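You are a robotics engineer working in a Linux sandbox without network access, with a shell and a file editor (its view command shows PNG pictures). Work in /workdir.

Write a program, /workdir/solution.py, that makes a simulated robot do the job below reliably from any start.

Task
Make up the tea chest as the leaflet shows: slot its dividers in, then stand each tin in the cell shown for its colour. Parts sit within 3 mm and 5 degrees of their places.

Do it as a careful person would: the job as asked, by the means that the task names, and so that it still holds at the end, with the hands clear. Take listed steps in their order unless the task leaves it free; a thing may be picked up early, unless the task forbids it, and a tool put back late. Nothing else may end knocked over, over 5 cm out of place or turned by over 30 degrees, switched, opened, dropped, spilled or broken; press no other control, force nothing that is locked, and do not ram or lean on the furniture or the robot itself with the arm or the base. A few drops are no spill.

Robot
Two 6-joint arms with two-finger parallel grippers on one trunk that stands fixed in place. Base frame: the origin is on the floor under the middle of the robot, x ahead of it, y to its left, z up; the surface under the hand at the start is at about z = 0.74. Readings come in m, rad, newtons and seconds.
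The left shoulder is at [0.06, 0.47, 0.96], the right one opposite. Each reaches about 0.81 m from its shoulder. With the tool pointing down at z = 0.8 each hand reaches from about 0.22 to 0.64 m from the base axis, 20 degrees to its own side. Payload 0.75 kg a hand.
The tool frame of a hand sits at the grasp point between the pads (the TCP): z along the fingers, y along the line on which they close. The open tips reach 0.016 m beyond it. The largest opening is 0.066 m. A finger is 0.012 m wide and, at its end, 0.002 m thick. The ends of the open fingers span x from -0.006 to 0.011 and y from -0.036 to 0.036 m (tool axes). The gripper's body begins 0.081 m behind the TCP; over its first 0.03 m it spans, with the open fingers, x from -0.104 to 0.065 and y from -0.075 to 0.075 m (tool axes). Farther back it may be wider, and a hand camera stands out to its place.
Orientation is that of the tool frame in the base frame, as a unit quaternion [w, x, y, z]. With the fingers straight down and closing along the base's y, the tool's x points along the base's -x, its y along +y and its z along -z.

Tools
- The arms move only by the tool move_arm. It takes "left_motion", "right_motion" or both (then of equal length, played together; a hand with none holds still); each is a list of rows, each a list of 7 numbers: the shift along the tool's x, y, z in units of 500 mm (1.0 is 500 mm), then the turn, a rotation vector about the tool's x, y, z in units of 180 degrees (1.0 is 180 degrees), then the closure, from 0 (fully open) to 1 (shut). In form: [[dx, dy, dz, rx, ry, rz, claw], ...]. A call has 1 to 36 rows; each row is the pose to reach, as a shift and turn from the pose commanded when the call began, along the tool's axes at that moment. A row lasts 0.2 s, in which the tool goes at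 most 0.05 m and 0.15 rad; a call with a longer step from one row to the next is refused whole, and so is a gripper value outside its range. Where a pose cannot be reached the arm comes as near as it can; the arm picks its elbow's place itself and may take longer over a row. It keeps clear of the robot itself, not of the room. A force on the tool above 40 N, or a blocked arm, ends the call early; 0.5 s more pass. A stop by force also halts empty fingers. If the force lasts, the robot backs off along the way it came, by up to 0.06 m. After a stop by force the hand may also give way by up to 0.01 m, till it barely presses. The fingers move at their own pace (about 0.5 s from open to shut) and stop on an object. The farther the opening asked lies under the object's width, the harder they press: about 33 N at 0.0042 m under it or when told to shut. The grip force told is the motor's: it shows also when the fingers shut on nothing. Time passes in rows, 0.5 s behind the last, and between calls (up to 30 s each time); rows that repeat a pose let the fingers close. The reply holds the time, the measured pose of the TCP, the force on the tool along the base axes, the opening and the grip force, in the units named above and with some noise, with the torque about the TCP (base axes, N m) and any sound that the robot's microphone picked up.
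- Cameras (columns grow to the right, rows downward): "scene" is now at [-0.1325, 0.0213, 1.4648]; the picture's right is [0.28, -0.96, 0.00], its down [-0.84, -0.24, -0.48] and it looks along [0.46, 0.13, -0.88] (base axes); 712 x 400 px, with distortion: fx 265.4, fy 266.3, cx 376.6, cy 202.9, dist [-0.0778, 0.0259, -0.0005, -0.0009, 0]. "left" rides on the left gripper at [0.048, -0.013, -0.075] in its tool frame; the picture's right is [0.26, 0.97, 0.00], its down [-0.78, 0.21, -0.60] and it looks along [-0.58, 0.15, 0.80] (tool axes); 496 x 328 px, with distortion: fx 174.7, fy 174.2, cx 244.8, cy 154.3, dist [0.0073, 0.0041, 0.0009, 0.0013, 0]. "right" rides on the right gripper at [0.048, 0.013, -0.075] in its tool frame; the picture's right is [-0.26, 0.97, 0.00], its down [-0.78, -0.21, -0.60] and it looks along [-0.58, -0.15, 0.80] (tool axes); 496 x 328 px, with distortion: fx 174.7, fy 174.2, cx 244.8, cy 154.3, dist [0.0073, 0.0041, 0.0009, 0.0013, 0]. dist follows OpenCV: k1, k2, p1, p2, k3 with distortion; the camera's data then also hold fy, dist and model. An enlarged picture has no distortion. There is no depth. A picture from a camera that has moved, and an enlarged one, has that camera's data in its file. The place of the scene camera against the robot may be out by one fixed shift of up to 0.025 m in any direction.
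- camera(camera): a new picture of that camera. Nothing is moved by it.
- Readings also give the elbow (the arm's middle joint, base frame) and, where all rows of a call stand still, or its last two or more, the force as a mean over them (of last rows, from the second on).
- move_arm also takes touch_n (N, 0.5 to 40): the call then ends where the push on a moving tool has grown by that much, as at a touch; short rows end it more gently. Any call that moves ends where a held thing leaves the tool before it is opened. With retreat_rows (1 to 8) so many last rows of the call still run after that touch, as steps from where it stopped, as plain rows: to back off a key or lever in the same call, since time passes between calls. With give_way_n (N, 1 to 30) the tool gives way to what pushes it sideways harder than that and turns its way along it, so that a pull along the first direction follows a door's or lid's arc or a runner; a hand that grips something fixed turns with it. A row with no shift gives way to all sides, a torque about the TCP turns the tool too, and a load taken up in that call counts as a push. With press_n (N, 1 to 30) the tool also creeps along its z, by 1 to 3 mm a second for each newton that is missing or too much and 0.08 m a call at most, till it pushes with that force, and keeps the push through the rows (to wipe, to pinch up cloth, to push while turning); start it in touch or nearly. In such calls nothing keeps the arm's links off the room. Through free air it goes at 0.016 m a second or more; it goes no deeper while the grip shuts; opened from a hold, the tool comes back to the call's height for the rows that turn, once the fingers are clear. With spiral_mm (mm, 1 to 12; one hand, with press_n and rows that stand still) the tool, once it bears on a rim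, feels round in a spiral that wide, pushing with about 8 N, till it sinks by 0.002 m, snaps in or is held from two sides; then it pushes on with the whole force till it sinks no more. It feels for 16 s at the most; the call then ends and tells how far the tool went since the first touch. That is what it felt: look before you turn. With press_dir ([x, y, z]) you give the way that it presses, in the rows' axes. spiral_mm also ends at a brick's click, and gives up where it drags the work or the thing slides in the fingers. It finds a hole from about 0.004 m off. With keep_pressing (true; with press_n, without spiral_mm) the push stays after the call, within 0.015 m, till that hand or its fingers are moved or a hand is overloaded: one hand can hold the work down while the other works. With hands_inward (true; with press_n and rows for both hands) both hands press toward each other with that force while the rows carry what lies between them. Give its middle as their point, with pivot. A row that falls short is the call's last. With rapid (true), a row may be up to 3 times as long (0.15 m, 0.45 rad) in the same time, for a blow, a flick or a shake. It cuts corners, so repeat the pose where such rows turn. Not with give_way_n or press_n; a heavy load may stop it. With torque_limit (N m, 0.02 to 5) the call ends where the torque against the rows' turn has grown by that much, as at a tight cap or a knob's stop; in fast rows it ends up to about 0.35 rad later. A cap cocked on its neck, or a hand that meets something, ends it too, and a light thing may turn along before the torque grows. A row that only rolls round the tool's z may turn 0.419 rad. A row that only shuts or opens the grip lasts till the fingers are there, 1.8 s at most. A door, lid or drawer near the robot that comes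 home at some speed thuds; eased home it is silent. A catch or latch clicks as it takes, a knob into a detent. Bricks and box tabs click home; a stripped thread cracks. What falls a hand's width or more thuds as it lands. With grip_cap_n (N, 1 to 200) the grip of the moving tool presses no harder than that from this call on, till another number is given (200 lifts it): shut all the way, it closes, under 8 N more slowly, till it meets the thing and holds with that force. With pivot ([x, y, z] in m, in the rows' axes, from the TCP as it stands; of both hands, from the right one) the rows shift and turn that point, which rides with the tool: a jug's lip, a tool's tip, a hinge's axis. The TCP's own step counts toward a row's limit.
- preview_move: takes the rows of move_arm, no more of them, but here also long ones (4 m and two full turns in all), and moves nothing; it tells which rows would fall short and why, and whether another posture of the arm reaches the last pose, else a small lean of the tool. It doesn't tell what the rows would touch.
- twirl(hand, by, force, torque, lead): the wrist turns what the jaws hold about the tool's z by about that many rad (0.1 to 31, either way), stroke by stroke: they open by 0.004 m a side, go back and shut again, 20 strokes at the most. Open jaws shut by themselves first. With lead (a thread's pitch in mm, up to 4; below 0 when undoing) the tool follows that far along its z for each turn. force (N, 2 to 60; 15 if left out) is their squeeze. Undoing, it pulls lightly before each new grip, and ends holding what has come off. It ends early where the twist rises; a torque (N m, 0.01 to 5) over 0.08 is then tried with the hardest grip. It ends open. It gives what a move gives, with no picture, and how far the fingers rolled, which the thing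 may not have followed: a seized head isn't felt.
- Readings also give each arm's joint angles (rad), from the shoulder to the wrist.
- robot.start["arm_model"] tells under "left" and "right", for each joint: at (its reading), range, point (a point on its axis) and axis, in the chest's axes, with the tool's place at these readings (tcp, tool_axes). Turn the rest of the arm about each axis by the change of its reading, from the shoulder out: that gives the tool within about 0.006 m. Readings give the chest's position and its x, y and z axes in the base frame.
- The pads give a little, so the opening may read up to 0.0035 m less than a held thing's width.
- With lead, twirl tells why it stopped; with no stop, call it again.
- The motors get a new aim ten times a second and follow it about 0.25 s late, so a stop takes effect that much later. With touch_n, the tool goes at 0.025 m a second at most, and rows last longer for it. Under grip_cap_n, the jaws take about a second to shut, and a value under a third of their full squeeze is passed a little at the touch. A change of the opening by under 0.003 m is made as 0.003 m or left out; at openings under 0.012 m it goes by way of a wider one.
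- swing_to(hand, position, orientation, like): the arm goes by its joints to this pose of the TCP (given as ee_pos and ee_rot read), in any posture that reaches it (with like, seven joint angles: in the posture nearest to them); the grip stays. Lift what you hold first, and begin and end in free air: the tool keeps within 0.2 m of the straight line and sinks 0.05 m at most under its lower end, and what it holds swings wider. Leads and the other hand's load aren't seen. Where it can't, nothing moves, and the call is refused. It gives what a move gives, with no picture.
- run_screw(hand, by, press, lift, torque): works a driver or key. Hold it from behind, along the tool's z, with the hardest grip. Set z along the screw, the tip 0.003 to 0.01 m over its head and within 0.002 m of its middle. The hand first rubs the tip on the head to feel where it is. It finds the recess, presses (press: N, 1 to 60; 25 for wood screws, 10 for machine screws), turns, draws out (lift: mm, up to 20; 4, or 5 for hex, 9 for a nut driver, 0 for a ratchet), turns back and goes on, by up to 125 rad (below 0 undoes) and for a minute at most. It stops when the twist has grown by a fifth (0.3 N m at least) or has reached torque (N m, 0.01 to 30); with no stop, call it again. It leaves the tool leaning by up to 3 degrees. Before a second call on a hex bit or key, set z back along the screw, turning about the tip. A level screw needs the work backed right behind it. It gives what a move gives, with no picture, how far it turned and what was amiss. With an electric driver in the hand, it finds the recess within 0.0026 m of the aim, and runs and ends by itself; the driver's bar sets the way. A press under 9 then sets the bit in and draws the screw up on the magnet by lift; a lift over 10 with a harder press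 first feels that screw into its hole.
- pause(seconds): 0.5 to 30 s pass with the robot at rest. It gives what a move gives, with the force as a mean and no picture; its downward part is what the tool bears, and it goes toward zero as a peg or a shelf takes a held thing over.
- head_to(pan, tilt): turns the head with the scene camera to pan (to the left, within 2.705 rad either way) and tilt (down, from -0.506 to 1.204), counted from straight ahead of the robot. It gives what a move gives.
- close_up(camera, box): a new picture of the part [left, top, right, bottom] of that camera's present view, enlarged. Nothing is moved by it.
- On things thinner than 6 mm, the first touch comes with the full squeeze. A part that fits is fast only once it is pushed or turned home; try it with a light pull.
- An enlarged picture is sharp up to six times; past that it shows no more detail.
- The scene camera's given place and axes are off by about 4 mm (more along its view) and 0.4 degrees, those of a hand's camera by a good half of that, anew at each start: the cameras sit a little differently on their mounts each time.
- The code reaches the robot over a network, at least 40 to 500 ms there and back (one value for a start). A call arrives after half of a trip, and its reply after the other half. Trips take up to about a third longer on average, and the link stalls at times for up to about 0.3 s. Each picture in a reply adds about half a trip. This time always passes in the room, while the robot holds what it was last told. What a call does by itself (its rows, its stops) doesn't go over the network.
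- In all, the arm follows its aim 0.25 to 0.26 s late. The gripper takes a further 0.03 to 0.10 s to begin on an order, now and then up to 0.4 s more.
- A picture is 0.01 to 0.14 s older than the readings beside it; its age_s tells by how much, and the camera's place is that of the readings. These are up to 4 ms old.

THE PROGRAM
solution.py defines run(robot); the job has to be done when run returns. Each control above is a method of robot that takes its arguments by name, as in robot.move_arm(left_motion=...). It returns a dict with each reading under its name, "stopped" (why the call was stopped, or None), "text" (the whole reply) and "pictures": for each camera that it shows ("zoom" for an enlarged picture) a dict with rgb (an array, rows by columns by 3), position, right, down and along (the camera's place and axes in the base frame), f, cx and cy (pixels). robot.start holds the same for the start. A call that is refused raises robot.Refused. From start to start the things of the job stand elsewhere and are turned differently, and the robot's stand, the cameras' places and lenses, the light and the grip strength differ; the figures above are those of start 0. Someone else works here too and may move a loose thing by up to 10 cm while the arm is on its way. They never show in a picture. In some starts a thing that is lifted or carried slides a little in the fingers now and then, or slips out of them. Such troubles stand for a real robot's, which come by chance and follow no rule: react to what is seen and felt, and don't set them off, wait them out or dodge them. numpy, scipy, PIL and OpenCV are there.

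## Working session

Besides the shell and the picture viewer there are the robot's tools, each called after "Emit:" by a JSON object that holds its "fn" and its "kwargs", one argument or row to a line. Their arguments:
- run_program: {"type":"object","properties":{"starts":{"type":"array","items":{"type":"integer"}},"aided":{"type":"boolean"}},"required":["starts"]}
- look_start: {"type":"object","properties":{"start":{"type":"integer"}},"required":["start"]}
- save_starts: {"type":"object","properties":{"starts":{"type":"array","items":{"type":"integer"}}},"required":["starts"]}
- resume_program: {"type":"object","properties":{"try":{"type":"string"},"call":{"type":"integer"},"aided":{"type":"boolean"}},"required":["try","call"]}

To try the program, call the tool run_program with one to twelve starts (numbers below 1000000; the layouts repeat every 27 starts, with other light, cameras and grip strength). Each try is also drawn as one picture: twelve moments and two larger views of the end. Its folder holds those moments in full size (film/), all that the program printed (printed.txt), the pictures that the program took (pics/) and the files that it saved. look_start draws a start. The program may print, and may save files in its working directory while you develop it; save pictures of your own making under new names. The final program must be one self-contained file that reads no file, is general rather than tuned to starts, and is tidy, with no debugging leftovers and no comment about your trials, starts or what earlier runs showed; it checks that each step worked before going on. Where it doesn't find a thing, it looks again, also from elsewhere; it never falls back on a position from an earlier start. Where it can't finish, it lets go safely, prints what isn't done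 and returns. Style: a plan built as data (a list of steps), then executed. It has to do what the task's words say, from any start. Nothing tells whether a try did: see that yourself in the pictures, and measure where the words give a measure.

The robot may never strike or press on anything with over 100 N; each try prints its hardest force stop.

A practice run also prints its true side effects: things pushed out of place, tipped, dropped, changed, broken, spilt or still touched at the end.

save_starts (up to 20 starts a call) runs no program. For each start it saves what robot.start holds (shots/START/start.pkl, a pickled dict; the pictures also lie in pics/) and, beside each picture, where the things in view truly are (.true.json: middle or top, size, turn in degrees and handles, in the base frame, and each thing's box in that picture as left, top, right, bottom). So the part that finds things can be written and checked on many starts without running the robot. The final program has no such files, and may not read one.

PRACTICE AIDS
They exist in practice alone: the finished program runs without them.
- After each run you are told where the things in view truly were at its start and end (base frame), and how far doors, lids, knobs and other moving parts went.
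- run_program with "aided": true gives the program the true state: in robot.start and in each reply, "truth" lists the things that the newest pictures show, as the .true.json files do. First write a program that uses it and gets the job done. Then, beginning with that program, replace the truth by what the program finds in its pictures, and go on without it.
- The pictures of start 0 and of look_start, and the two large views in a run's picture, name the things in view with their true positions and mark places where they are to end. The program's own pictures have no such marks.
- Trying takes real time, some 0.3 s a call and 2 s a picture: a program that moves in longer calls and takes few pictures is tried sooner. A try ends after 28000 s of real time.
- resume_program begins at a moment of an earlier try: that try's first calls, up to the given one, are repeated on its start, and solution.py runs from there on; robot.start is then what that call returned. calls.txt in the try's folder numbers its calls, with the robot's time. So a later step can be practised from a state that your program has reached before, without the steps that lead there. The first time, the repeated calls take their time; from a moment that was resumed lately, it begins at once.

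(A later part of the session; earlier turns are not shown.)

```bash
cd /workdir; wc src/*.py dev/*.py; cat runs/011_start2/trace.txt | head -150
```

```text
  111   525  3734 src/a_head.py
  192  1149  8566 src/b_shapes.py
  208  1324 11103 src/c_vision.py
  212  1245 10982 src/d_arm.py
  117   770  6392 src/e_survey.py
  109   687  5403 src/f_plan.py
  383  2127 19550 src/g_job.py
   46   122  2207 dev/base.py
   31    83  1569 dev/dbg.py
   16    55   954 dev/e1.py
   20    34  1016 dev/e2.py
   25    59  1245 dev/e3.py
   38    52  1881 dev/e4.py
   32    62  1582 dev/e5.py
   15    24   635 dev/e6.py
   59   162  3460 dev/fingerfit.py
   91   210  5057 dev/fit0.py
   28    62  1227 dev/kin.py
   12    44   582 dev/mont.py
   39   162  2479 dev/pl.py
   20    73  1380 dev/sv.py
   27    70  1443 dev/t1.py
   66   522  3973 dev/trace.py
 1897  9623 96420 total
[0 0s] TAKE_BEARINGS
[5 6s]   fit1 chest v1 sc 0.85 n 258 d [ 0.06 11.06 14.72] [-0.23  0.02 -1.24] sd [1.3  0.5  1.57 0.26 0.2  0.24]
[6 12s]     l n23 free err [-4.26  3.02 -7.  ] [0.65 1.08 0.18] dq [-0.9  5.2 14.6 -3.   1.2  4. ] z 166.7 op 65.9
[7 12s]   fit2 chest v1 sc 0.79 n 356 d [ -0.07 -10.71   3.08] [0.59 1.3  3.19] sd [0.17 0.18 0.27 0.14 0.28 0.1 ]
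[7 12s] RECONCILE  
[7 12s] miss 0.23
[8 17s]     l n19 free err [-2.46  1.58 -4.66] [ 0.46  0.77 -0.44] dq [ 0.   5.6  7.1  1.2  2.9 -7.9] z 146.8 op 65.9
[9 17s]   fit3 chest v1 sc 0.78 n 386 d [-1.17  1.13 -0.42] [ 0.44  0.24 -0.04] sd [0.19 0.15 0.28 0.21 0.29 0.08]
[9 17s] RECONCILE  
[9 17s] miss 0.98
[10 22s]     l n20 free err [-2.63  2.69 -8.02] [0.74 0.81 0.26] dq [-0.1 10.7 10.7  2.3 -1.5  3.9] z 165.7 op 65.9
[11 22s]   fit4 chest v1 sc 0.81 n 439 d [-1.26 -0.06 -0.06] [-0.27  0.35 -0.19] sd [0.19 0.14 0.25 0.29 0.14 0.15]
[11 22s] RECONCILE  
[11 22s] miss 1.63
[12 27s]     l n22 free err [-1.31  0.83  0.43] [-0.09  0.19 -0.04] dq [-2.  -5.3  3.   9.   4.3 -8.7] z 191.0 op 65.9
[13 27s]   fit5 chest v1 sc 0.74 n 316 d [ 0.31 -0.72 -1.16] [-0.19  0.1  -0.11] sd [0.44 0.32 0.54 0.22 0.19 0.15]
[13 27s] RECONCILE  
[13 27s] miss 1.49
[14 33s]     l n24 free err [-0.79  0.03 -0.02] [ 0.44 -0.33  0.09] dq [ 3.1 -8.   5.5 -4.9 -5.9  4.3] z 339.9 op 65.9
[15 41s]     r n36 free err [ -2.94  -3.7  -12.36] [-1.69  0.76  0.11] dq [ 1.6  7.2 20.5  4.2  3.8 -2.3] z 176.8 op 65.9
[16 41s]   fit6 chest v1 sc 0.80 n 247 d [-12.72 -15.15   5.49] [-2.34  1.82 -1.23] sd [0.48 0.24 0.49 0.38 0.2  0.34]
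[16 41s] RECONCILE  
[16 41s] miss 1.57
[17 46s]     r n17 free err [  0.15  -4.91 -20.43] [-1.79  0.87 -0.46] dq [-2.4 18.1 24.9 -6.9 -8.5  6.1] z 159.4 op 65.9
[18 46s]   fit7 chest v1 sc 0.78 n 322 d [ 1.93  2.12 -1.25] [ 0.2   0.49 -0.09] sd [0.28 0.25 0.44 0.18 0.22 0.11]
[18 46s] RECONCILE  
[18 46s] miss 1.54
[19 51s]     r n23 free err [ 1.   -1.85 -4.79] [-0.42  0.21 -0.2 ] dq [-2.2  3.8  6.1 -4.1 -3.  -0.7] z 195.7 op 65.9
[20 51s]   fit8 chest v1 sc 0.75 n 240 d [2.15 2.26 2.44] [ 0.4  -0.45 -0.06] sd [0.39 0.63 0.61 0.19 0.34 0.18]
[20 51s] RECONCILE  
[20 51s] miss 1.71
[21 57s]     r n26 free err [-1.25 -0.25 -3.52] [-0.41  0.22  0.37] dq [ 0.8  4.5  1.5  3.2  2.2 -7.7] z 187.0 op 65.9
[22 57s]   fit9 chest v1 sc 0.80 n 290 d [-0.59  0.31 -0.54] [-0.32 -0.   -0.24] sd [0.41 0.37 0.58 0.19 0.24 0.13]
[22 57s] RECONCILE  
[22 57s] miss 1.66
[23 63s]     r n25 free err [-0.09  2.31  1.2 ] [-0.01 -0.41  0.37] dq [ 7.8 -7.3  1.   2.5 -0.4  1.5] z 341.1 op 65.9
[23 63s] RECONCILE  
[23 63s] miss 1.66
[23 63s] offsets [array([-11.35,   0.03,  -1.21, -24.47,  15.36, -48.71]), array([ -6.91,   1.58,  -3.83,  52.48, -32.16, -27.56])] mounts [array([-1.79,  2.05,  0.12]), array([-0.94,  0.6 ,  0.04])] chest [461.29 164.48 740.  ] -87.97979672939499 shift [ 10.34  11.99 -14.72]
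[25 63s] SURVEY
[26 63s]   fit10 chest v1 sc 0.84 n 258 d [0.8  1.69 0.71] [ 0.24 -0.05 -1.23] sd [1.26 0.5  1.51 0.26 0.21 0.25]
[26 63s] TAKE long divider left cost 0.9 lean 0 grip [-15.   0.  31.]
[27 71s]     l n28 free err [-0.83  0.19 -2.94] [ 0.13  0.28 -0.06] dq [ 0.5  4.9  1.9 -1.9 -1.7  0.2] z 101.8 op 65.9
[28 71s]   fit11 stand v1 sc 0.80 n 402 d [ 0.67 -0.59  0.59] [ 0.24 -0.18  1.78] sd [0.17 0.17 0.23 0.21 0.15 0.11]
[28 71s]   fit12 long v1 sc 0.82 n 87 d [-0.85  0.01  0.  ] [ 0.02 -0.    0.04] sd [0.35 0.41 0.   0.04 0.53 0.13]
[30 75s]     l n4 free err [-1.15  0.1  -1.63] [ 0.11 -0.01 -0.12] dq [ 0.8 -0.7  7.6 -2.2 -6.9 -0.3] z 68.2 op 24.2
[31 76s]     l n4 free err [-0.16  0.41 -1.23] [ 0.08  0.15 -0.01] dq [-0.3  3.3 -1.6 -1.3  1.1  0.2] z 48.6 op 24.2
[33 79s]     l n6 cont err [-1.01  0.41 -6.26] [-0.05  0.89  0.21] dq [-1.6 17.  -8.4  3.   6.6  0.6] z 61.5 op 2.7
[34 81s]     l n6 free err [-0.8   1.04 -6.79] [ 0.34  0.88 -0.13] dq [-0.2 16.6 -5.  -4.5  4.4 -0.8] z 120.8 op 2.7
[36 94s]     l n56 free err [-0.85  1.25 -1.2 ] [0.2  0.21 0.36] dq [-0.8  0.2  4.  -0.6  0.9  5.7] z 126.4 op 2.7
[36 94s] SLOT left 
[37 95s]     l n2 free err [ 0.25  0.62 -0.15] [ 0.29  0.16 -0.16] dq [-0.3  3.  -5.  -2.9  7.3 -1.7] z 107.0 op 2.7
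[37 95s] OBSERVE left
[38 95s]   fit13 chest v1 sc 0.83 n 238 d [-0.95  0.77  0.73] [0.06 0.03 0.3 ] sd [0.1  0.24 0.2  0.2  0.17 0.12]
[39 95s]   fit14 chest v1 sc 0.73 n 556 d [ 1.44 -0.3  -0.85] [ 0.43 -0.16 -0.35] sd [0.31 0.16 0.4  0.11 0.11 0.08]
[39 95s]   fit15 long v2 sc 0.77 n 332 d [ 2.84  0.02 -0.22] [-0.14 -0.06  0.56] sd [0.19 0.14 0.23 0.21 0.13 0.19]
[40 97s]     l n4 free err [ 0.28 -0.11 -1.03] [ 0.12 -0.01 -0.1 ] dq [ 0.6  3.2 -2.1 -2.1 -0.  -0.3] z 94.2 op 2.7
[41 98s]     l n1 free err [-2.    1.45 -1.79] [0.13 0.43 0.12] dq [-1.  -0.3  7.1  2.7  0.6 -0.1] z 92.4 op 2.7
[42 99s]     l n1 free err [ 1.12 -0.12  1.47] [-0.04  0.04  0.06] dq [-1.5  0.9 -7.1  1.   6.4 -0.7] z 96.5 op 2.7
[43 100s]     l n1 free err [ 0.57  0.08 -0.33] [ 0.14 -0.19 -0.03] dq [ 0.8  1.  -0.6 -4.5 -1.8  2.2] z 94.8 op 2.7
[44 101s]     l n1 free err [-1.74  2.03 -2.99] [0.26 0.25 0.04] dq [-0.8  0.5 10.2 -1.3 -4.4  0.3] z 91.8 op 2.7
[45 102s]     l n3 cont err [-0.86 -0.39  0.04] [-0.2  -0.18 -0.06] dq [ 1.2 -4.2  7.8  1.4 -8.1 -0.7] z 87.2 op 2.7
[46 104s]     l n3 cont err [-0.12 -0.78 -1.25] [-0.13 -0.09 -0.3 ] dq [ 1.   1.7  1.7  1.4 -5.8 -5.1] z 85.9 op 2.7
[47 107s]     l n11 cont err [ 0.01 -0.51  0.81] [-0.17  0.05  0.14] dq [-0.4 -1.  -1.2  3.3  1.2  0.5] z 81.5 op 2.7
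[47 107s] OBSERVE left
[48 107s]   fit16 chest v1 sc 0.82 n 251 d [0.09 0.1  0.85] [0.02 0.07 0.01] sd [0.09 0.16 0.18 0.18 0.16 0.09]
[49 107s]   fit17 chest v1 sc 0.77 n 650 d [ 1.36 -0.51 -0.9 ] [ 0.42 -0.21 -0.38] sd [0.28 0.12 0.31 0.09 0.07 0.07]
[49 107s]   fit18 long v2 sc 0.72 n 348 d [-0.05 -0.1   0.25] [-0.06  1.86  0.05] sd [0.21 0.16 0.26 0.25 0.14 0.21]
[50 110s]     l n6 cont err [ 0.12  0.45 -0.2 ] [-0.14 -0.15 -0.03] dq [-1.1 -2.2  5.1  0.7 -6.4 -2.1] z 64.3 op 2.7
[51 112s]     l n6 cont err [0.06 0.64 1.31] [-0.09 -0.05  0.09] dq [-1.4 -4.3  3.3  0.9 -0.6 -0.3] z 48.8 op 2.7
[51 112s] LET_GO left
[53 115s]     l n6 cont err [-1.38 -0.78 -2.37] [ 0.27  0.22 -0.26] dq [ 3.5  5.6 -1.6 -1.8  1.8 -0.1] z 69.5 op 16.0
[54 117s]     l n3 free err [-0.82  0.75 -2.78] [0.18 0.47 0.16] dq [-1.1  6.1 -0.8  2.3  3.2  0.6] z 96.7 op 16.0
[54 117s] CONFIRM left long divider 
[56 118s]   fit19 chest v1 sc 0.82 n 392 d [ 0.07 -0.17  0.85] [0.04 0.13 0.  ] sd [0.07 0.15 0.12 0.09 0.15 0.07]
[56 118s]   fit20 long v1 sc 0.53 n 107 d [0.36 0.17 0.05] [-0.12  0.07 -0.04] sd [0.55 0.64 1.03 0.66 0.78 0.18]
[56 118s] TAKE first short divider left cost 1.0 lean 0 grip [-22.   0.  31.]
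[57 122s]     l n12 free err [0.83 2.36 0.44] [-0.05 -0.05  0.09] dq [-5.5  0.8 -3.2  0.9  1.5 -4.4] z 105.1 op 65.9
[58 122s]   fit21 stand v1 sc 0.75 n 351 d [-0.96 -1.33  0.85] [-0.01  0.25  0.32] sd [0.11 0.15 0.24 0.23 0.17 0.12]
[58 122s]   fit22 short v1 sc 0.72 n 41 d [-0.01 -0.   -0.  ] [ 0.03  0.   -0.06] sd [0.38 0.8  0.   0.04 0.58 0.24]
[60 125s]     l n5 free err [ 0.47 -0.25  0.61] [ 0.12 -0.35 -0.12] dq [ 1.6 -3.   3.2 -3.  -6.1  1.3] z 70.5 op 23.8
[61 127s]     l n5 free err [ 0.58 -1.19  0.89] [-0.08 -0.34  0.07] dq [ 2.1 -3.3  2.6  1.3 -5.4  2.6] z 50.8 op 23.8
[62 128s]     l n1 free err [ 0.22  0.68 -0.87] [ 0.08 -0.1   0.07] dq [-0.8  1.4  1.1 -2.  -4.1  1.8] z 49.9 op 23.8
[63 128s]     l n1 free err [ 0.12 -0.56 -0.22] [-0.22  0.02 -0.01] dq [-0.5  0.9 -0.8  4.9  0.1 -3.7] z 49.7 op 23.8
[65 132s]     l n6 cont err [ 0.1   0.37 -0.26] [ 0.21  0.32 -0.1 ] dq [ 0.6  3.9 -6.1 -4.   8.   1.1] z 69.4 op 2.7
[66 134s]     l n6 free err [-0.72  0.57 -0.84] [ 0.11 -0.01  0.18] dq [-0.3 -1.   4.9 -2.1 -3.9  3.8] z 128.7 op 2.7
[67 139s]     l n25 free err [-1.39 -0.38 -1.04] [-0.08  0.1  -0.26] dq [ 1.5 -0.9  5.4  2.2 -3.9 -4.1] z 128.4 op 2.7
[67 139s] SLOT left 
[68 140s]     l n2 free err [-1.15 -0.02  1.12] [-0.2   0.23  0.07] dq [-0.8 -3.9  2.1  6.4  2.9 -2.9] z 109.1 op 2.7
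[68 140s] OBSERVE left
[69 140s]   fit23 chest v1 sc 0.75 n 575 d [ 0.91 -0.41  0.92] [0.08 0.04 0.06] sd [0.09 0.11 0.15 0.13 0.11 0.05]
[70 140s]   fit24 chest v1 sc 0.82 n 754 d [ 0.51 -0.32 -0.59] [ 0.35 -0.21 -0.43] sd [0.25 0.1  0.28 0.09 0.04 0.06]
[70 140s]   fit25 short v2 sc 0.47 n 98 d [-0.13 -0.72 -1.14] [-0.54 -0.01  0.55] sd [1.06 0.38 1.11 0.4  1.03 0.61]
[71 143s]     l n4 free err [-0.2   1.02 -0.06] [0.09 0.06 0.18] dq [-1.3 -0.9  1.9 -0.9  0.9  2.2] z 96.9 op 2.7
[72 144s]     l n1 free err [-0.01  0.47 -0.91] [ 0.13 -0.06  0.17] dq [ 0.3  1.2  1.6 -3.4 -2.1  5.2] z 96.0 op 2.7
[73 145s]     l n1 free err [-0.94 -0.24 -0.59] [0.12 0.1  0.05] dq [ 2.   0.8  0.9 -1.   1.2  3.4] z 95.4 op 2.7
[74 146s]     l n1 free err [0.54 0.55 0.5 ] [ 0.22 -0.03 -0.73] dq [ -0.4   0.1  -2.   -3.3   3.1 -11.6] z 97.4 op 2.7
[75 147s]     l n1 free err [ 0.55  0.26 -0.06] [ 0.06 -0.15  0.3 ] dq [-0.   0.4 -0.3 -3.3 -1.2  7.1] z 97.3 op 2.7
[76 148s]     l n5 cont err [-0.11 -0.24  0.13] [ 0.11 -0.03 -0.65] dq [ 1.2 -0.1 -0.4 -1.7  0.5 -9.4] z 89.1 op 2.7
[77 150s]     l n3 cont err [1.28 0.12 0.32] [-0.02 -0.16 -0.2 ] dq [-1.4  0.7 -2.3 -1.4 -1.1 -4. ] z 89.3 op 2.7
[78 155s]     l n20 cont err [-0.15  0.09  1.77] [-0.14 -0.28 -0.49] dq [ 0.3 -6.7  5.2 -0.8 -3.9 -7.9] z 85.2 op 2.7
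[78 155s] OBSERVE left
[79 155s]   fit26 chest v1 sc 0.75 n 507 d [ 0.22 -0.11  0.85] [0.02 0.16 0.07] sd [0.09 0.1  0.13 0.11 0.1  0.05]
[80 155s]   fit27 chest v1 sc 0.82 n 693 d [ 0.35 -0.21 -0.61] [ 0.42 -0.27 -0.44] sd [0.25 0.11 0.29 0.09 0.05 0.07]
[80 155s]   fit28 short v2 sc 0.46 n 83 d [ 1.   -0.15 -1.21] [ 0.45 -0.81  0.67] sd [1.15 0.38 1.17 0.37 1.17 0.56]
[81 158s]     l n6 cont err [-1.63  0.15  8.82] [ 0.04 -0.03 -0.38] dq [  2.1 -20.3   2.2  -1.2  18.1  -3.8] z 77.8 op 2.7
[82 160s]     l n9 cont err [ 2.6   0.66 14.2 ] [-0.19 -0.6  -0.19] dq [ -3.  -28.4  -4.6  -3.8  22.6  -3.9] z 66.1 op 2.7
[82 160s] TROUBLE the first short divider sticks in its grooves
[82 160s] Traceback (most recent call last):
  File "solution.py", line 1402, in run
    try: _real_run(_Proxy(robot))
         ~~~~~~~~~^^^^^^^^^^^^^^^
  File "solution.py", line 1337, in run
    job.put_in(name, place)
    ~~~~~~~~~~^^^^^^^^^^^^^
  File "solution.py", line 1313, in put_in
    (self.lower if isinstance(shape, Tin) else self.slot)(leg.arm, place)
    ~~~~~~~~~~~~~~~~~~~~~~~~~~~~~~~~~~~~~~~~~~~~~~~~~~~~~^^^^^^^^^^^^^^^^
  File "solution.py", line 1388, in f
    try: r = f0(s, *a, **k)
             ~~^^^^^^^^^^^^
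  File "solution.py", line 1266, in slot
    raise Trouble(f"the {arm.held} sticks in its grooves")
<run_path>.Trouble: the first short divider sticks in its grooves

[82 160s] END real 110
```

```bash
cd /workdir; cat src/a_head.py src/b_shapes.py src/c_vision.py
```

```text
"""Make up the tea chest: slot the dividers in, then stand each tin in its cell."""
from collections import namedtuple
from functools import cached_property

import cv2
import numpy as np
from scipy.ndimage import gaussian_filter1d
from scipy.optimize import least_squares, linear_sum_assignment
from scipy.spatial.transform import Rotation

MM = 0.001
DEG = np.pi / 180
X, Y, Z = np.eye(3)

# The parts. A part's origin is the middle of its underside; the chest's label faces its -y.
TABLE = 0.74
CHEST_L, CHEST_W, RIM, FLOOR = 0.224, 0.118, 0.0467, 0.0067
WALL, GROOVE_DEPTH, GROOVE_W, PITCH = 0.008, 0.003, 0.0048, 0.053
LONG_L, SHORT_L, BOARD_T, BOARD_H = 0.213, 0.107, 0.004, 0.040
STAND_SLOTS, STAND_FLOOR, STAND_H = (0.054, 0.018, -0.018, -0.054), 0.006, 0.018
TIN_R, TIN_H = 0.023, 0.066

# Colours of top faces, as they look beside a table top of neutral grey.
GREY, BAMBOO, WALNUT, SLATE = (1.0, 1.0, 1.0), (1.15, 0.93, 0.64), (0.62, 0.45, 0.34), (0.49, 0.49, 0.53)
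TIN_COLOURS = {
    "black": (0.38, 0.38, 0.38), "blue": (0.50, 0.65, 1.04), "cream": (1.38, 1.31, 1.18),
    "green": (0.56, 0.88, 0.64), "orange": (1.44, 0.84, 0.53), "purple": (0.85, 0.62, 1.05),
    "red": (1.10, 0.54, 0.51), "yellow": (1.35, 1.10, 0.33),
}

# The hand, in its tool frame. Sections through a finger: z, least and most x, least and most y beyond the pad.
WIDEST = 0.066
PAD = np.array([3.5, 0, 12]) * MM
FINGER = np.array([
    (16, -1.3, 8.4, 0.1, 2.2), (-20, -13.9, 15.8, 3.5, 17.2), (-36, -23, 21, 3, 23), (-43, -28, 27, 3, 24),
    (-49, -30, 29, 3, 24), (-55, -27, 27, 3, 24), (-59, -22, 22, 3, 24), (-72, -22, 22, 3, 24),
]) * MM
HAND_BOXES = np.array([
    (-32, 32, -75, 75, -105, -72), (33, 66, -28, 28, -90, -60),
    (-104, -20, -25, 25, -135, -81), (-35, 35, -35, 35, -230, -105),
]) * MM


class Trouble(Exception):
    """A step did not come off as planned."""


# ---------------------------------------------------------------- geometry

def turn(vector):
    return cv2.Rodrigues(np.array(vector, float))[0]


def turn_vector(matrix):
    return Rotation.from_matrix(matrix).as_rotvec()


def unit(v):
    return v / (np.linalg.norm(v, axis=-1, keepdims=True) + 1e-12)


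def wrap(angle, period=2 * np.pi):
    return (angle + period / 2) % period - period / 2


class Pose:
    """A rigid transform; a @ b composes two, a(points) maps points."""

    def __init__(self, p=(0, 0, 0), R=None):
        self.p = np.array(p, float)
        self.R = np.eye(3) if R is None else np.array(R, float)

    def __matmul__(self, other):
        return Pose(self(other.p), self.R @ other.R)

    def __call__(self, points):
        return np.asarray(points, float) @ self.R.T + self.p

    def inv(self):
        return Pose(-self.p @ self.R, self.R.T)

    def shifted(self, by):
        return Pose(self.p + by, self.R)

    def turned(self, vector, about=None):
        about = self.p if about is None else about
        R = turn(vector)
        return Pose(about + R @ (self.p - about), R @ self.R)

    def towards(self, other, share):
        step = turn_vector(other.R @ self.R.T)
        return Pose(self.p + share * (other.p - self.p), turn(share * step) @ self.R)

    def gap(self, other):
        """Distance and angle to another pose."""
        return np.linalg.norm(other.p - self.p), np.linalg.norm(turn_vector(other.R @ self.R.T))

    @property
    def yaw(self):
        return np.arctan2(self.R[1, 0], self.R[0, 0])


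def on_table(x, y, yaw=0.0, height=0.0):
    return Pose((x, y, TABLE + height), turn(Z * yaw))


def hand_axes(heading, lean=0.0):
    """Fingers down, camera looking along heading, tips leaning that way by lean."""
    return turn(Z * heading) @ turn(-Y * lean) @ np.diag([-1.0, 1.0, -1.0])


# ---------------------------------------------------------------- shapes

class Blocks:
    """A part made of boxes, each given as (x0, x1, y0, y1, z0, z1, colour)."""

    def __init__(self, boxes):
        spans = np.sort(np.array([b[:6] for b in boxes]).reshape(-1, 3, 2), axis=2)
        self.lo, self.hi = spans[..., 0], spans[..., 1]
        self.colours = np.array([b[6] for b in boxes])
        self.centre = (self.lo.min(0) + self.hi.max(0)) / 2
        self.radius = np.linalg.norm(self.hi.max(0) - self.centre)
        self.spans = spans

    @cached_property
    def samples(self):
        found = {}
        for span in self.spans:
            for axis in range(3):
                u, v = (axis + 1) % 3, (axis + 2) % 3
                for k in range(int(np.ceil(span[axis, 0] / MM - 0.4)), int(span[axis, 1] / MM + 1000.4) - 1000):
                    for a in span[u]:
                        for b in span[v]:
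                            point = np.zeros(3)
                            point[[axis, u, v]] = (k + 0.5) * MM, a, b
                            found[tuple(np.round(point, 5))] = (*point, axis, k)
        rows = np.array(list(found.values()))
        return rows[:, :3], np.eye(3)[rows[:, 3].astype(int)], rows[:, 4].astype(int)

    def edges(self, eye):
        """Points a millimetre apart on the edges, with their directions and serial numbers."""
        return self.samples

    def hit(self, eye, rays):
        """Range, face number and colour of what each ray meets."""
        inverse = 1 / np.where(np.abs(rays) < 1e-9, 1e-9, rays)[:, None]
        a, b = (self.lo - eye) * inverse, (self.hi - eye) * inverse
        near = np.minimum(a, b)
        entry = near.max(2)
        entry = np.where((entry < np.maximum(a, b).min(2)) & (entry > 0), entry, np.inf)
        box, row = entry.argmin(1), np.arange(len(rays))
        axis = near[row, box].argmax(1)
        plane = np.where(rays[row, axis] > 0, self.lo[box, axis], self.hi[box, axis])
        face = np.round(plane * 1e4).astype(int) * 3 + axis
        return entry[row, box], face, self.colours[box] * np.where(axis == 2, 1.0, 0.65)[:, None]

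    def distance(self, points):
        outside = np.maximum(np.maximum(self.lo - points[:, None], points[:, None] - self.hi), 0)
        return np.linalg.norm(outside, axis=2).min(1)


class Tin:
    """An upright cylinder."""

    centre = Z * TIN_H / 2
    radius = np.hypot(TIN_R, TIN_H / 2)

    def __init__(self, colour):
        self.colour = np.array(colour)

    def edges(self, eye):
        angle = np.arange(144) * 2 * np.pi / 144
        ring = np.c_[np.cos(angle), np.sin(angle), 0 * angle]
        points = [ring * TIN_R, ring * TIN_R + Z * TIN_H]
        directions = [np.cross(Z, ring)] * 2
        spread = np.arccos(min(1.0, TIN_R / (np.hypot(eye[0], eye[1]) + 1e-9)))
        heights = np.arange(2, 65)[:, None] * MM * Z
        for side in np.arctan2(eye[1], eye[0]) + np.array([-spread, spread]):
            points.append(TIN_R * np.array([np.cos(side), np.sin(side), 0]) + heights)
            directions.append(np.tile(Z, (len(heights), 1)))
        points = np.vstack(points)
        return points, np.vstack(directions), np.arange(len(points))

    def hit(self, eye, rays):
        a = (rays[:, :2] ** 2).sum(1) + 1e-12
        b = rays[:, :2] @ eye[:2]
        root = b * b - a * (eye[:2] @ eye[:2] - TIN_R ** 2)
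        half = np.sqrt(np.maximum(root, 0))
        caps = (np.array([0, TIN_H]) - eye[2]) / np.where(np.abs(rays[:, 2:]) < 1e-9, 1e-9, rays[:, 2:])
        side, cap = (-b - half) / a, caps.min(1)
        entry = np.maximum(side, cap)
        met = (root > 0) & (entry > 0) & (entry < np.minimum((half - b) / a, caps.max(1)))
        lid = cap > side
        return np.where(met, entry, np.inf), lid.astype(int), self.colour * np.where(lid, 1.0, 0.75)[:, None]

    def distance(self, points):
        out = np.hypot(points[:, 0], points[:, 1]) - TIN_R
        return np.hypot(np.maximum(out, 0), np.maximum(np.abs(points[:, 2] - TIN_H / 2) - TIN_H / 2, 0))


def between(ends, gaps, width):
    """The stretches that are left of -ends..ends once gaps of that width are cut out."""
    marks = [-ends] + [g + s * width / 2 for g in sorted(gaps) for s in (-1, 1)] + [ends]
    return list(zip(marks[::2], marks[1::2]))


def chest_shape():
    a, b = CHEST_L / 2, CHEST_W / 2
    shell = WALL - GROOVE_DEPTH
    boxes = [(-a, a, -b, b, 0, FLOOR, np.multiply(BAMBOO, 0.88))]
    for s in (-1, 1):
        boxes.append((-a, a, s * b, s * (b - shell), FLOOR, RIM, BAMBOO))
        boxes.append((s * a, s * (a - shell), -b, b, FLOOR, RIM, BAMBOO))
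        for x0, x1 in between(a - WALL, (-PITCH, 0, PITCH), GROOVE_W):
            boxes.append((x0, x1, s * (b - shell), s * (b - WALL), FLOOR, RIM, BAMBOO))
        for y0, y1 in between(b - shell, (0,), GROOVE_W):
            boxes.append((s * (a - shell), s * (a - WALL), y0, y1, FLOOR, RIM, BAMBOO))
    return Blocks(boxes)


def divider_shape(length, notches, notched_half, whole_half):
    t = BOARD_T / 2
    boxes = [(-length / 2, length / 2, -t, t, *whole_half, WALNUT)]
    boxes += [(x0, x1, -t, t, *notched_half, WALNUT) for x0, x1 in between(length / 2, notches, GROOVE_W)]
    shape = Blocks(boxes)
    shape.length = length
    return shape


def stand_shape():
    boxes = [(-0.045, 0.045, -0.07, 0.07, 0, STAND_FLOOR, SLATE)]
    boxes += [(-0.045, 0.045, y0, y1, STAND_FLOOR, STAND_H, SLATE)
              for y0, y1 in between(0.07, STAND_SLOTS, 0.005)]
    return Blocks(boxes)


LOWER, UPPER = (0, BOARD_H / 2), (BOARD_H / 2, BOARD_H)
CHEST, STAND = chest_shape(), stand_shape()
LONG = divider_shape(LONG_L, (-PITCH, 0, PITCH), UPPER, LOWER)
SHORT = divider_shape(SHORT_L, (0,), LOWER, UPPER)
TINS = {name: Tin(colour) for name, colour in TIN_COLOURS.items()}

Body = namedtuple("Body", "shape pose")

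# The cells as the leaflet's view from above lists them, and the dividers in their stand.
CELLS = [np.array([x, y, 0]) * PITCH for y in (0.5, -0.5) for x in (-1.5, -0.5, 0.5, 1.5)]
RACKED = [Body(shape, Pose((0, y, STAND_FLOOR))) for shape, y in zip((LONG, SHORT, SHORT, SHORT), STAND_SLOTS)]

# The robot's own base plate, and the leaflet's sheet with the foot behind it.
PLATE = Body(Blocks([(-0.1, 0.182, -0.65, 0.65, 0.80, 0.836, SLATE)]), Pose())
SHEET = Pose(R=turn(X * 60 * DEG))
LEAFLET = Blocks([(-0.212, 0.212, 0.57 * z - 0.003, 0.19, z, z + 0.03, GREY) for z in np.arange(9) * 0.03])


def finger_sections(opening, side):
    return np.array([[(x, side * (opening / 2 + y), z) for x in (x0, x1) for y in (y0, y1)]
                     for z, x0, x1, y0, y1 in FINGER])


def box_points(box, spacing):
    """A lattice of points on a box's surface."""
    lines = [np.linspace(a, b, int((b - a) / spacing) + 2) for a, b in np.reshape(box, (3, 2))]
    points = np.stack(np.meshgrid(*lines), -1).reshape(-1, 3)
    return points[((points == box[::2]) | (points == box[1::2])).any(1)]


HAND_POINTS = np.vstack([box_points(box, 0.022) for box in HAND_BOXES])


def hand_points(opening):
    points = [HAND_POINTS]
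    for side in (-1, 1):
        corners = finger_sections(opening, side)
        rings = np.vstack([np.linspace(corners[0], corners[1], 10), corners[2:]])
        points += [rings.reshape(-1, 3), (rings + rings[:, [2, 3, 0, 1]]).reshape(-1, 3) / 2]
    return np.vstack(points)


def clearance(points, bodies, enough=0.02):
    """How far the points keep from the table and the bodies, up to what is enough."""
    least = min(enough, points[:, 2].min() - TABLE)
    for shape, pose in bodies:
        near = points[np.linalg.norm(points - pose(shape.centre), axis=1) < shape.radius + enough]
        if len(near):
            least = min(least, shape.distance(pose.inv()(near)).min())
    return least


def cast(eye, rays, bodies):
    """What each ray meets first among the bodies and the table: range, face number, colour."""
    reach = np.where(rays[:, 2] < -1e-3, (TABLE - 0.02 - eye[2]) / np.minimum(rays[:, 2], -1e-3), 9.0)
    face, colour = np.zeros(len(rays), int), np.tile(GREY, (len(rays), 1))
    for number, (shape, pose) in enumerate(bodies, 1):
        offset = pose(shape.centre) - eye
        near = np.flatnonzero(offset @ offset - (rays @ offset) ** 2 < shape.radius ** 2)
        if len(near):
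            t, f, c = shape.hit(pose.inv()(eye), rays[near] @ pose.R)
            first = t < reach[near]
            index = near[first]
            reach[index], face[index], colour[index] = t[first], f[first] + number * 100000, c[first]
    return reach, face, colour


# ---------------------------------------------------------------- pictures and model fitting

class View:
    """A picture with its camera; mend is a correction of the camera's given pose."""

    def __init__(self, picture, mend=None):
        self.rgb = np.asarray(picture["rgb"])
        self.smooth = cv2.GaussianBlur(self.rgb.astype(np.float32), (0, 0), 0.8)
        axes = np.c_[picture["right"], picture["down"], picture["along"]]
        self.given = Pose(picture["position"], Rotation.from_matrix(axes).as_matrix())
        self.pose = self.given if mend is None else mend @ self.given
        self.f = np.array([picture["f"], picture.get("fy", picture["f"])], float)
        self.c = np.array([picture["cx"], picture["cy"]], float)
        self.dist = np.array(picture.get("dist", np.zeros(5)), float)
        self.size = np.array(self.rgb.shape[1::-1])
        self.clear = np.ones(self.rgb.shape[:2], np.uint8)

    def project(self, points):
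        local = self.pose.inv()(points)
        depth = np.maximum(local[..., 2], 0.004)
        x, y = local[..., 0] / depth, local[..., 1] / depth
        k1, k2, p1, p2, _ = self.dist
        r2 = np.minimum(x * x + y * y, 4.0)
        gain = 1 + k1 * r2 + k2 * r2 * r2
        bent = [x * gain + 2 * p1 * x * y + p2 * (r2 + 2 * x * x), y * gain + p1 * (r2 + 2 * y * y) + 2 * p2 * x * y]
        return np.stack(bent, -1) * self.f + self.c

    def sample(self, pixels, image=None):
        pixels = np.asarray(pixels, np.float32)
        flat = pixels.reshape(-1, 2)
        grid = np.resize(flat, (len(flat) // 4096 + 1, 4096, 2))
        values = cv2.remap(self.smooth if image is None else image, grid, None, cv2.INTER_LINEAR,
                           borderMode=cv2.BORDER_REPLICATE)
        return values.reshape(-1, *values.shape[2:])[:len(flat)].reshape(*pixels.shape[:-1], *values.shape[2:])

    def shows(self, pixels):
        inside = ((pixels > 2) & (pixels < self.size - 3)).all(-1)
        index = np.clip(np.round(pixels), 0, self.size - 1).astype(int)
        return inside & (self.clear[index[..., 1], index[..., 0]] > 0)

    def blank(self, points, margin=0):
        """Leave the outline of these points out of the picture."""
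        hull = cv2.convexHull(np.clip(self.project(points), -8000, 8000).astype(np.int32))
        cv2.fillConvexPoly(self.clear, hull, 0)
        if margin:
            cv2.polylines(self.clear, [hull], True, 0, int(2 * margin))

    def blank_fingers(self, tool, opening):
        for side in (-1, 1):
            sections = tool(finger_sections(opening, side))
            for a, b in zip(sections, sections[1:]):
                self.blank(np.vstack([a, b]), self.f[0] * 0.012)


def slides(*moves):
    """Freedoms of a fit: each a likely shift, as rows of (shift, turn about the base's origin)."""
    return np.array([np.r_[move, 0, 0, 0] for move in moves])


def swivels(about, *turns):
    return np.array([np.r_[np.cross(about, vector), vector] for vector in turns])


def anywhere(about, shift, angle):
    return np.vstack([slides(*np.eye(3) * shift), swivels(about, *np.eye(3) * angle)])


def along_table(about, shift, angle):
    return np.vstack([slides(X * shift, Y * shift), swivels(about, Z * angle)])


def visible_edges(view, movers, others, spacing):
    """Edge points of the movers that stand clear in the view, with the colour step expected across each."""
    eye = view.pose.p
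    parts = []
    for shape, pose in movers:
        points, directions, serial = shape.edges(pose.inv()(eye))
        parts.append((pose(points), directions @ pose.R.T, serial))
    points, directions, serial = (np.concatenate(column) for column in zip(*parts))
    pixels = view.project(points)
    tangent = view.project(points + MM * directions) - pixels
    stride = np.ceil(spacing / np.maximum(np.linalg.norm(tangent, axis=1), 0.2)).astype(int)
    keep = view.shows(pixels) & (serial % stride == 0) & ((points - eye) @ view.pose.R[:, 2] > 0.02)
    points, directions, pixels, tangent = points[keep], directions[keep], pixels[keep], unit(tangent[keep])
    if not len(points):
        return points, pixels, pixels, points
    rays, reach = unit(points - eye), np.linalg.norm(points - eye, axis=1)
    across = unit(np.cross(rays, directions))
    normal = np.c_[-tangent[:, 1], tangent[:, 0]]
    gain = ((view.project(points + 0.1 * MM * across) - pixels) * normal).sum(1) / (0.1 * MM)
    probes = points + np.array([-2.6, -0.4, 0.4, 2.6])[:, None, None] * across / gain[:, None]
    depth, face, colour = (v.reshape(4, len(points), *v.shape[1:])
                           for v in cast(eye, unit(probes - eye).reshape(-1, 3), list(movers) + list(others)))
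    slack = 1.5 * MM + 4 / np.abs(gain)
    keep = ((face[1] != face[2]) & (face[0] == face[1]) & (face[2] == face[3])
            & (np.abs(np.minimum(depth[1], depth[2]) - reach) < slack))
    return points[keep], pixels[keep], normal[keep], (colour[2] - colour[1])[keep]


def edge_profiles(view, pixels, normal, expected, steps):
    """How much the picture looks like the expected edge at each step along the normals, from 0 to 1."""
    tangent = np.c_[normal[:, 1], -normal[:, 0]]
    line = pixels[:, None] + steps[:, None] * normal[:, None]
    colour = sum(view.sample(line + k * tangent[:, None]) for k in (-1.2, 0, 1.2)) / 3
    slope = np.gradient(colour, steps, axis=1)
    size = np.linalg.norm(slope, axis=2)
    trust = np.minimum(np.linalg.norm(expected, axis=1) * 1.5, 0.6)[:, None]
    signed = np.einsum("nsc,nc->ns", slope, unit(expected))
    tint = np.abs(slope @ unit(np.array([1.0, 0.0, -1.0])))
    raw = np.maximum(trust * signed + (1 - trust) * size, 0) + 0.5 * tint
    peak = np.zeros_like(raw, bool)
    peak[:, 1:-1] = (raw[:, 1:-1] > raw[:, :-2]) & (raw[:, 1:-1] >= raw[:, 2:])
    before, after = np.roll(raw, 1, 1), np.roll(raw, -1, 1)
    place = steps + (steps[1] - steps[0]) * np.clip(
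        0.5 * (before - after) / np.minimum(before + after - 2 * raw, -1e-6), -0.5, 0.5)
    contrast = raw / (colour.mean(2) + 40)
    strength = contrast ** 2 / (contrast ** 2 + 0.055 ** 2)
    return np.where(peak & view.shows(line), strength, 0), place


Fit = namedtuple("Fit", "move score count spread")


class Fitter:
    """Finds the rigid move, within given freedoms, that lays bodies' edges onto pictures."""

    def __init__(self, views, movers, freedoms, others=(), riders=()):
        self.views, self.movers, self.others, self.riders = views, movers, list(others), list(riders)
        self.about = movers[0].pose.p
        self.freedoms = np.array(freedoms, float)
        self.freedoms[:, :3] += np.cross(self.freedoms[:, 3:], self.about)

    def move(self, amounts):
        twist = amounts @ self.freedoms
        R = turn(twist[3:])
        return Pose(self.about + twist[:3] - R @ self.about, R)

    def measure(self, amounts, steps, spacing, views):
        """Edge profiles round the moved bodies, and how the freedoms shift the edges along them."""
        move = self.move(amounts)
        movers, riders = ([Body(shape, move @ pose) for shape, pose in group] for group in (self.movers, self.riders))
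        parts = [(np.zeros((0, len(amounts))), np.zeros((0, len(steps))), np.zeros((0, len(steps))))]
        for view in views:
            points, pixels, normal, expected = visible_edges(view, movers, riders + self.others, spacing)
            if len(points):
                drift = self.freedoms[:, None, :3] + np.cross(self.freedoms[:, None, 3:], points - move(self.about))
                slope = ((view.project(points + 1e-3 * drift) - pixels) * normal).sum(2).T * 1e3
                parts.append((slope, *edge_profiles(view, pixels, normal, expected, steps)))
        return [np.vstack(column) for column in zip(*parts)]

    def search(self, seeds, keep):
        """The most promising rough alignments, from many random beginnings."""
        count = len(self.freedoms)
        start, steps = np.zeros(count), np.arange(-40.0, 41.0)
        slope, strength, _ = self.measure(start, steps, 5.0, self.views[:1])
        if len(slope) < 12:
            return [start]
        rows = np.arange(len(slope))
        amounts = np.random.default_rng(0).standard_normal((seeds, count))
        amounts[0] = 0
        products = (slope[:, :, None] * slope[:, None]).reshape(len(slope), -1)
        for blur in (4.0, 2.2, 1.2):
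            mass = gaussian_filter1d(strength ** 2, blur, axis=1, mode="constant") * blur * 2.5
            pull = gaussian_filter1d(strength ** 2 * steps, blur, axis=1, mode="constant") * blur * 2.5 / (mass + 1e-9)
            for _ in range(6):
                index = np.clip(np.round(amounts @ slope.T + 40), 0, 80).astype(int)
                weight = mass[rows, index] / (mass[rows, index] + 0.3)
                normal = (weight @ products).reshape(seeds, count, count) + np.eye(count) * 4 * blur ** 2
                amounts = np.linalg.solve(normal, ((weight * pull[rows, index]) @ slope)[..., None])[..., 0]
        shifts = amounts @ slope.T
        score = np.minimum(mass, 1)[rows, np.clip(np.round(shifts + 40), 0, 80).astype(int)].mean(1)
        chosen = []
        for k in np.argsort(0.002 * (amounts ** 2).sum(1) - score):
            if all(np.sqrt(((shifts[k] - shifts[j]) ** 2).mean()) > 1.5 for j in chosen):
                chosen.append(k)
            if len(chosen) == keep:
                break
        return amounts[chosen]

    def refine(self, amounts, widths, views):
        count, steps = len(amounts), np.arange(-9.0, 9.1, 0.5)
        for stage in widths:
            slope, strength, place = self.measure(amounts, steps, 3.0, views)
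            if len(slope) < 8:
                return amounts, Fit(self.move(amounts), 0.0, len(slope), None)
            rows, change = np.arange(len(slope)), np.zeros(count)
            for width in stage:
                for _ in range(3):
                    miss = place - (slope @ change)[:, None]
                    liking = strength / (1 + (miss / width) ** 2) ** 2
                    best = liking.argmax(1)
                    weight = liking[rows, best] * strength[rows, best]
                    normal = slope.T @ (slope * weight[:, None]) + np.eye(count)
                    change = np.linalg.solve(normal, slope.T @ (weight * place[rows, best]) - amounts)
            amounts = amounts + change
        score = (strength * np.exp(-0.5 * (miss / 0.9) ** 2)).max(1).mean()
        spread = self.freedoms.T @ np.linalg.inv(normal) @ self.freedoms
        return amounts, Fit(self.move(amounts), score, len(slope), spread)

    def run(self, seeds=150, keep=3):
        """Search in the first view, then refine in all of them."""
        starts = self.search(seeds, keep) if seeds else [np.zeros(len(self.freedoms))]
        tries = [self.refine(start, [(3, 2), (1.5, 1.2)], self.views[:1]) for start in starts]
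        most = max(fit.count for _, fit in tries) + 1
        amounts, _ = max(tries, key=lambda t: t[1].score * (t[1].count / most) ** 0.5 - 0.002 * t[0] @ t[0])
        return self.refine(amounts, [(3, 2), (1.5, 1.0)], self.views)[1]
```

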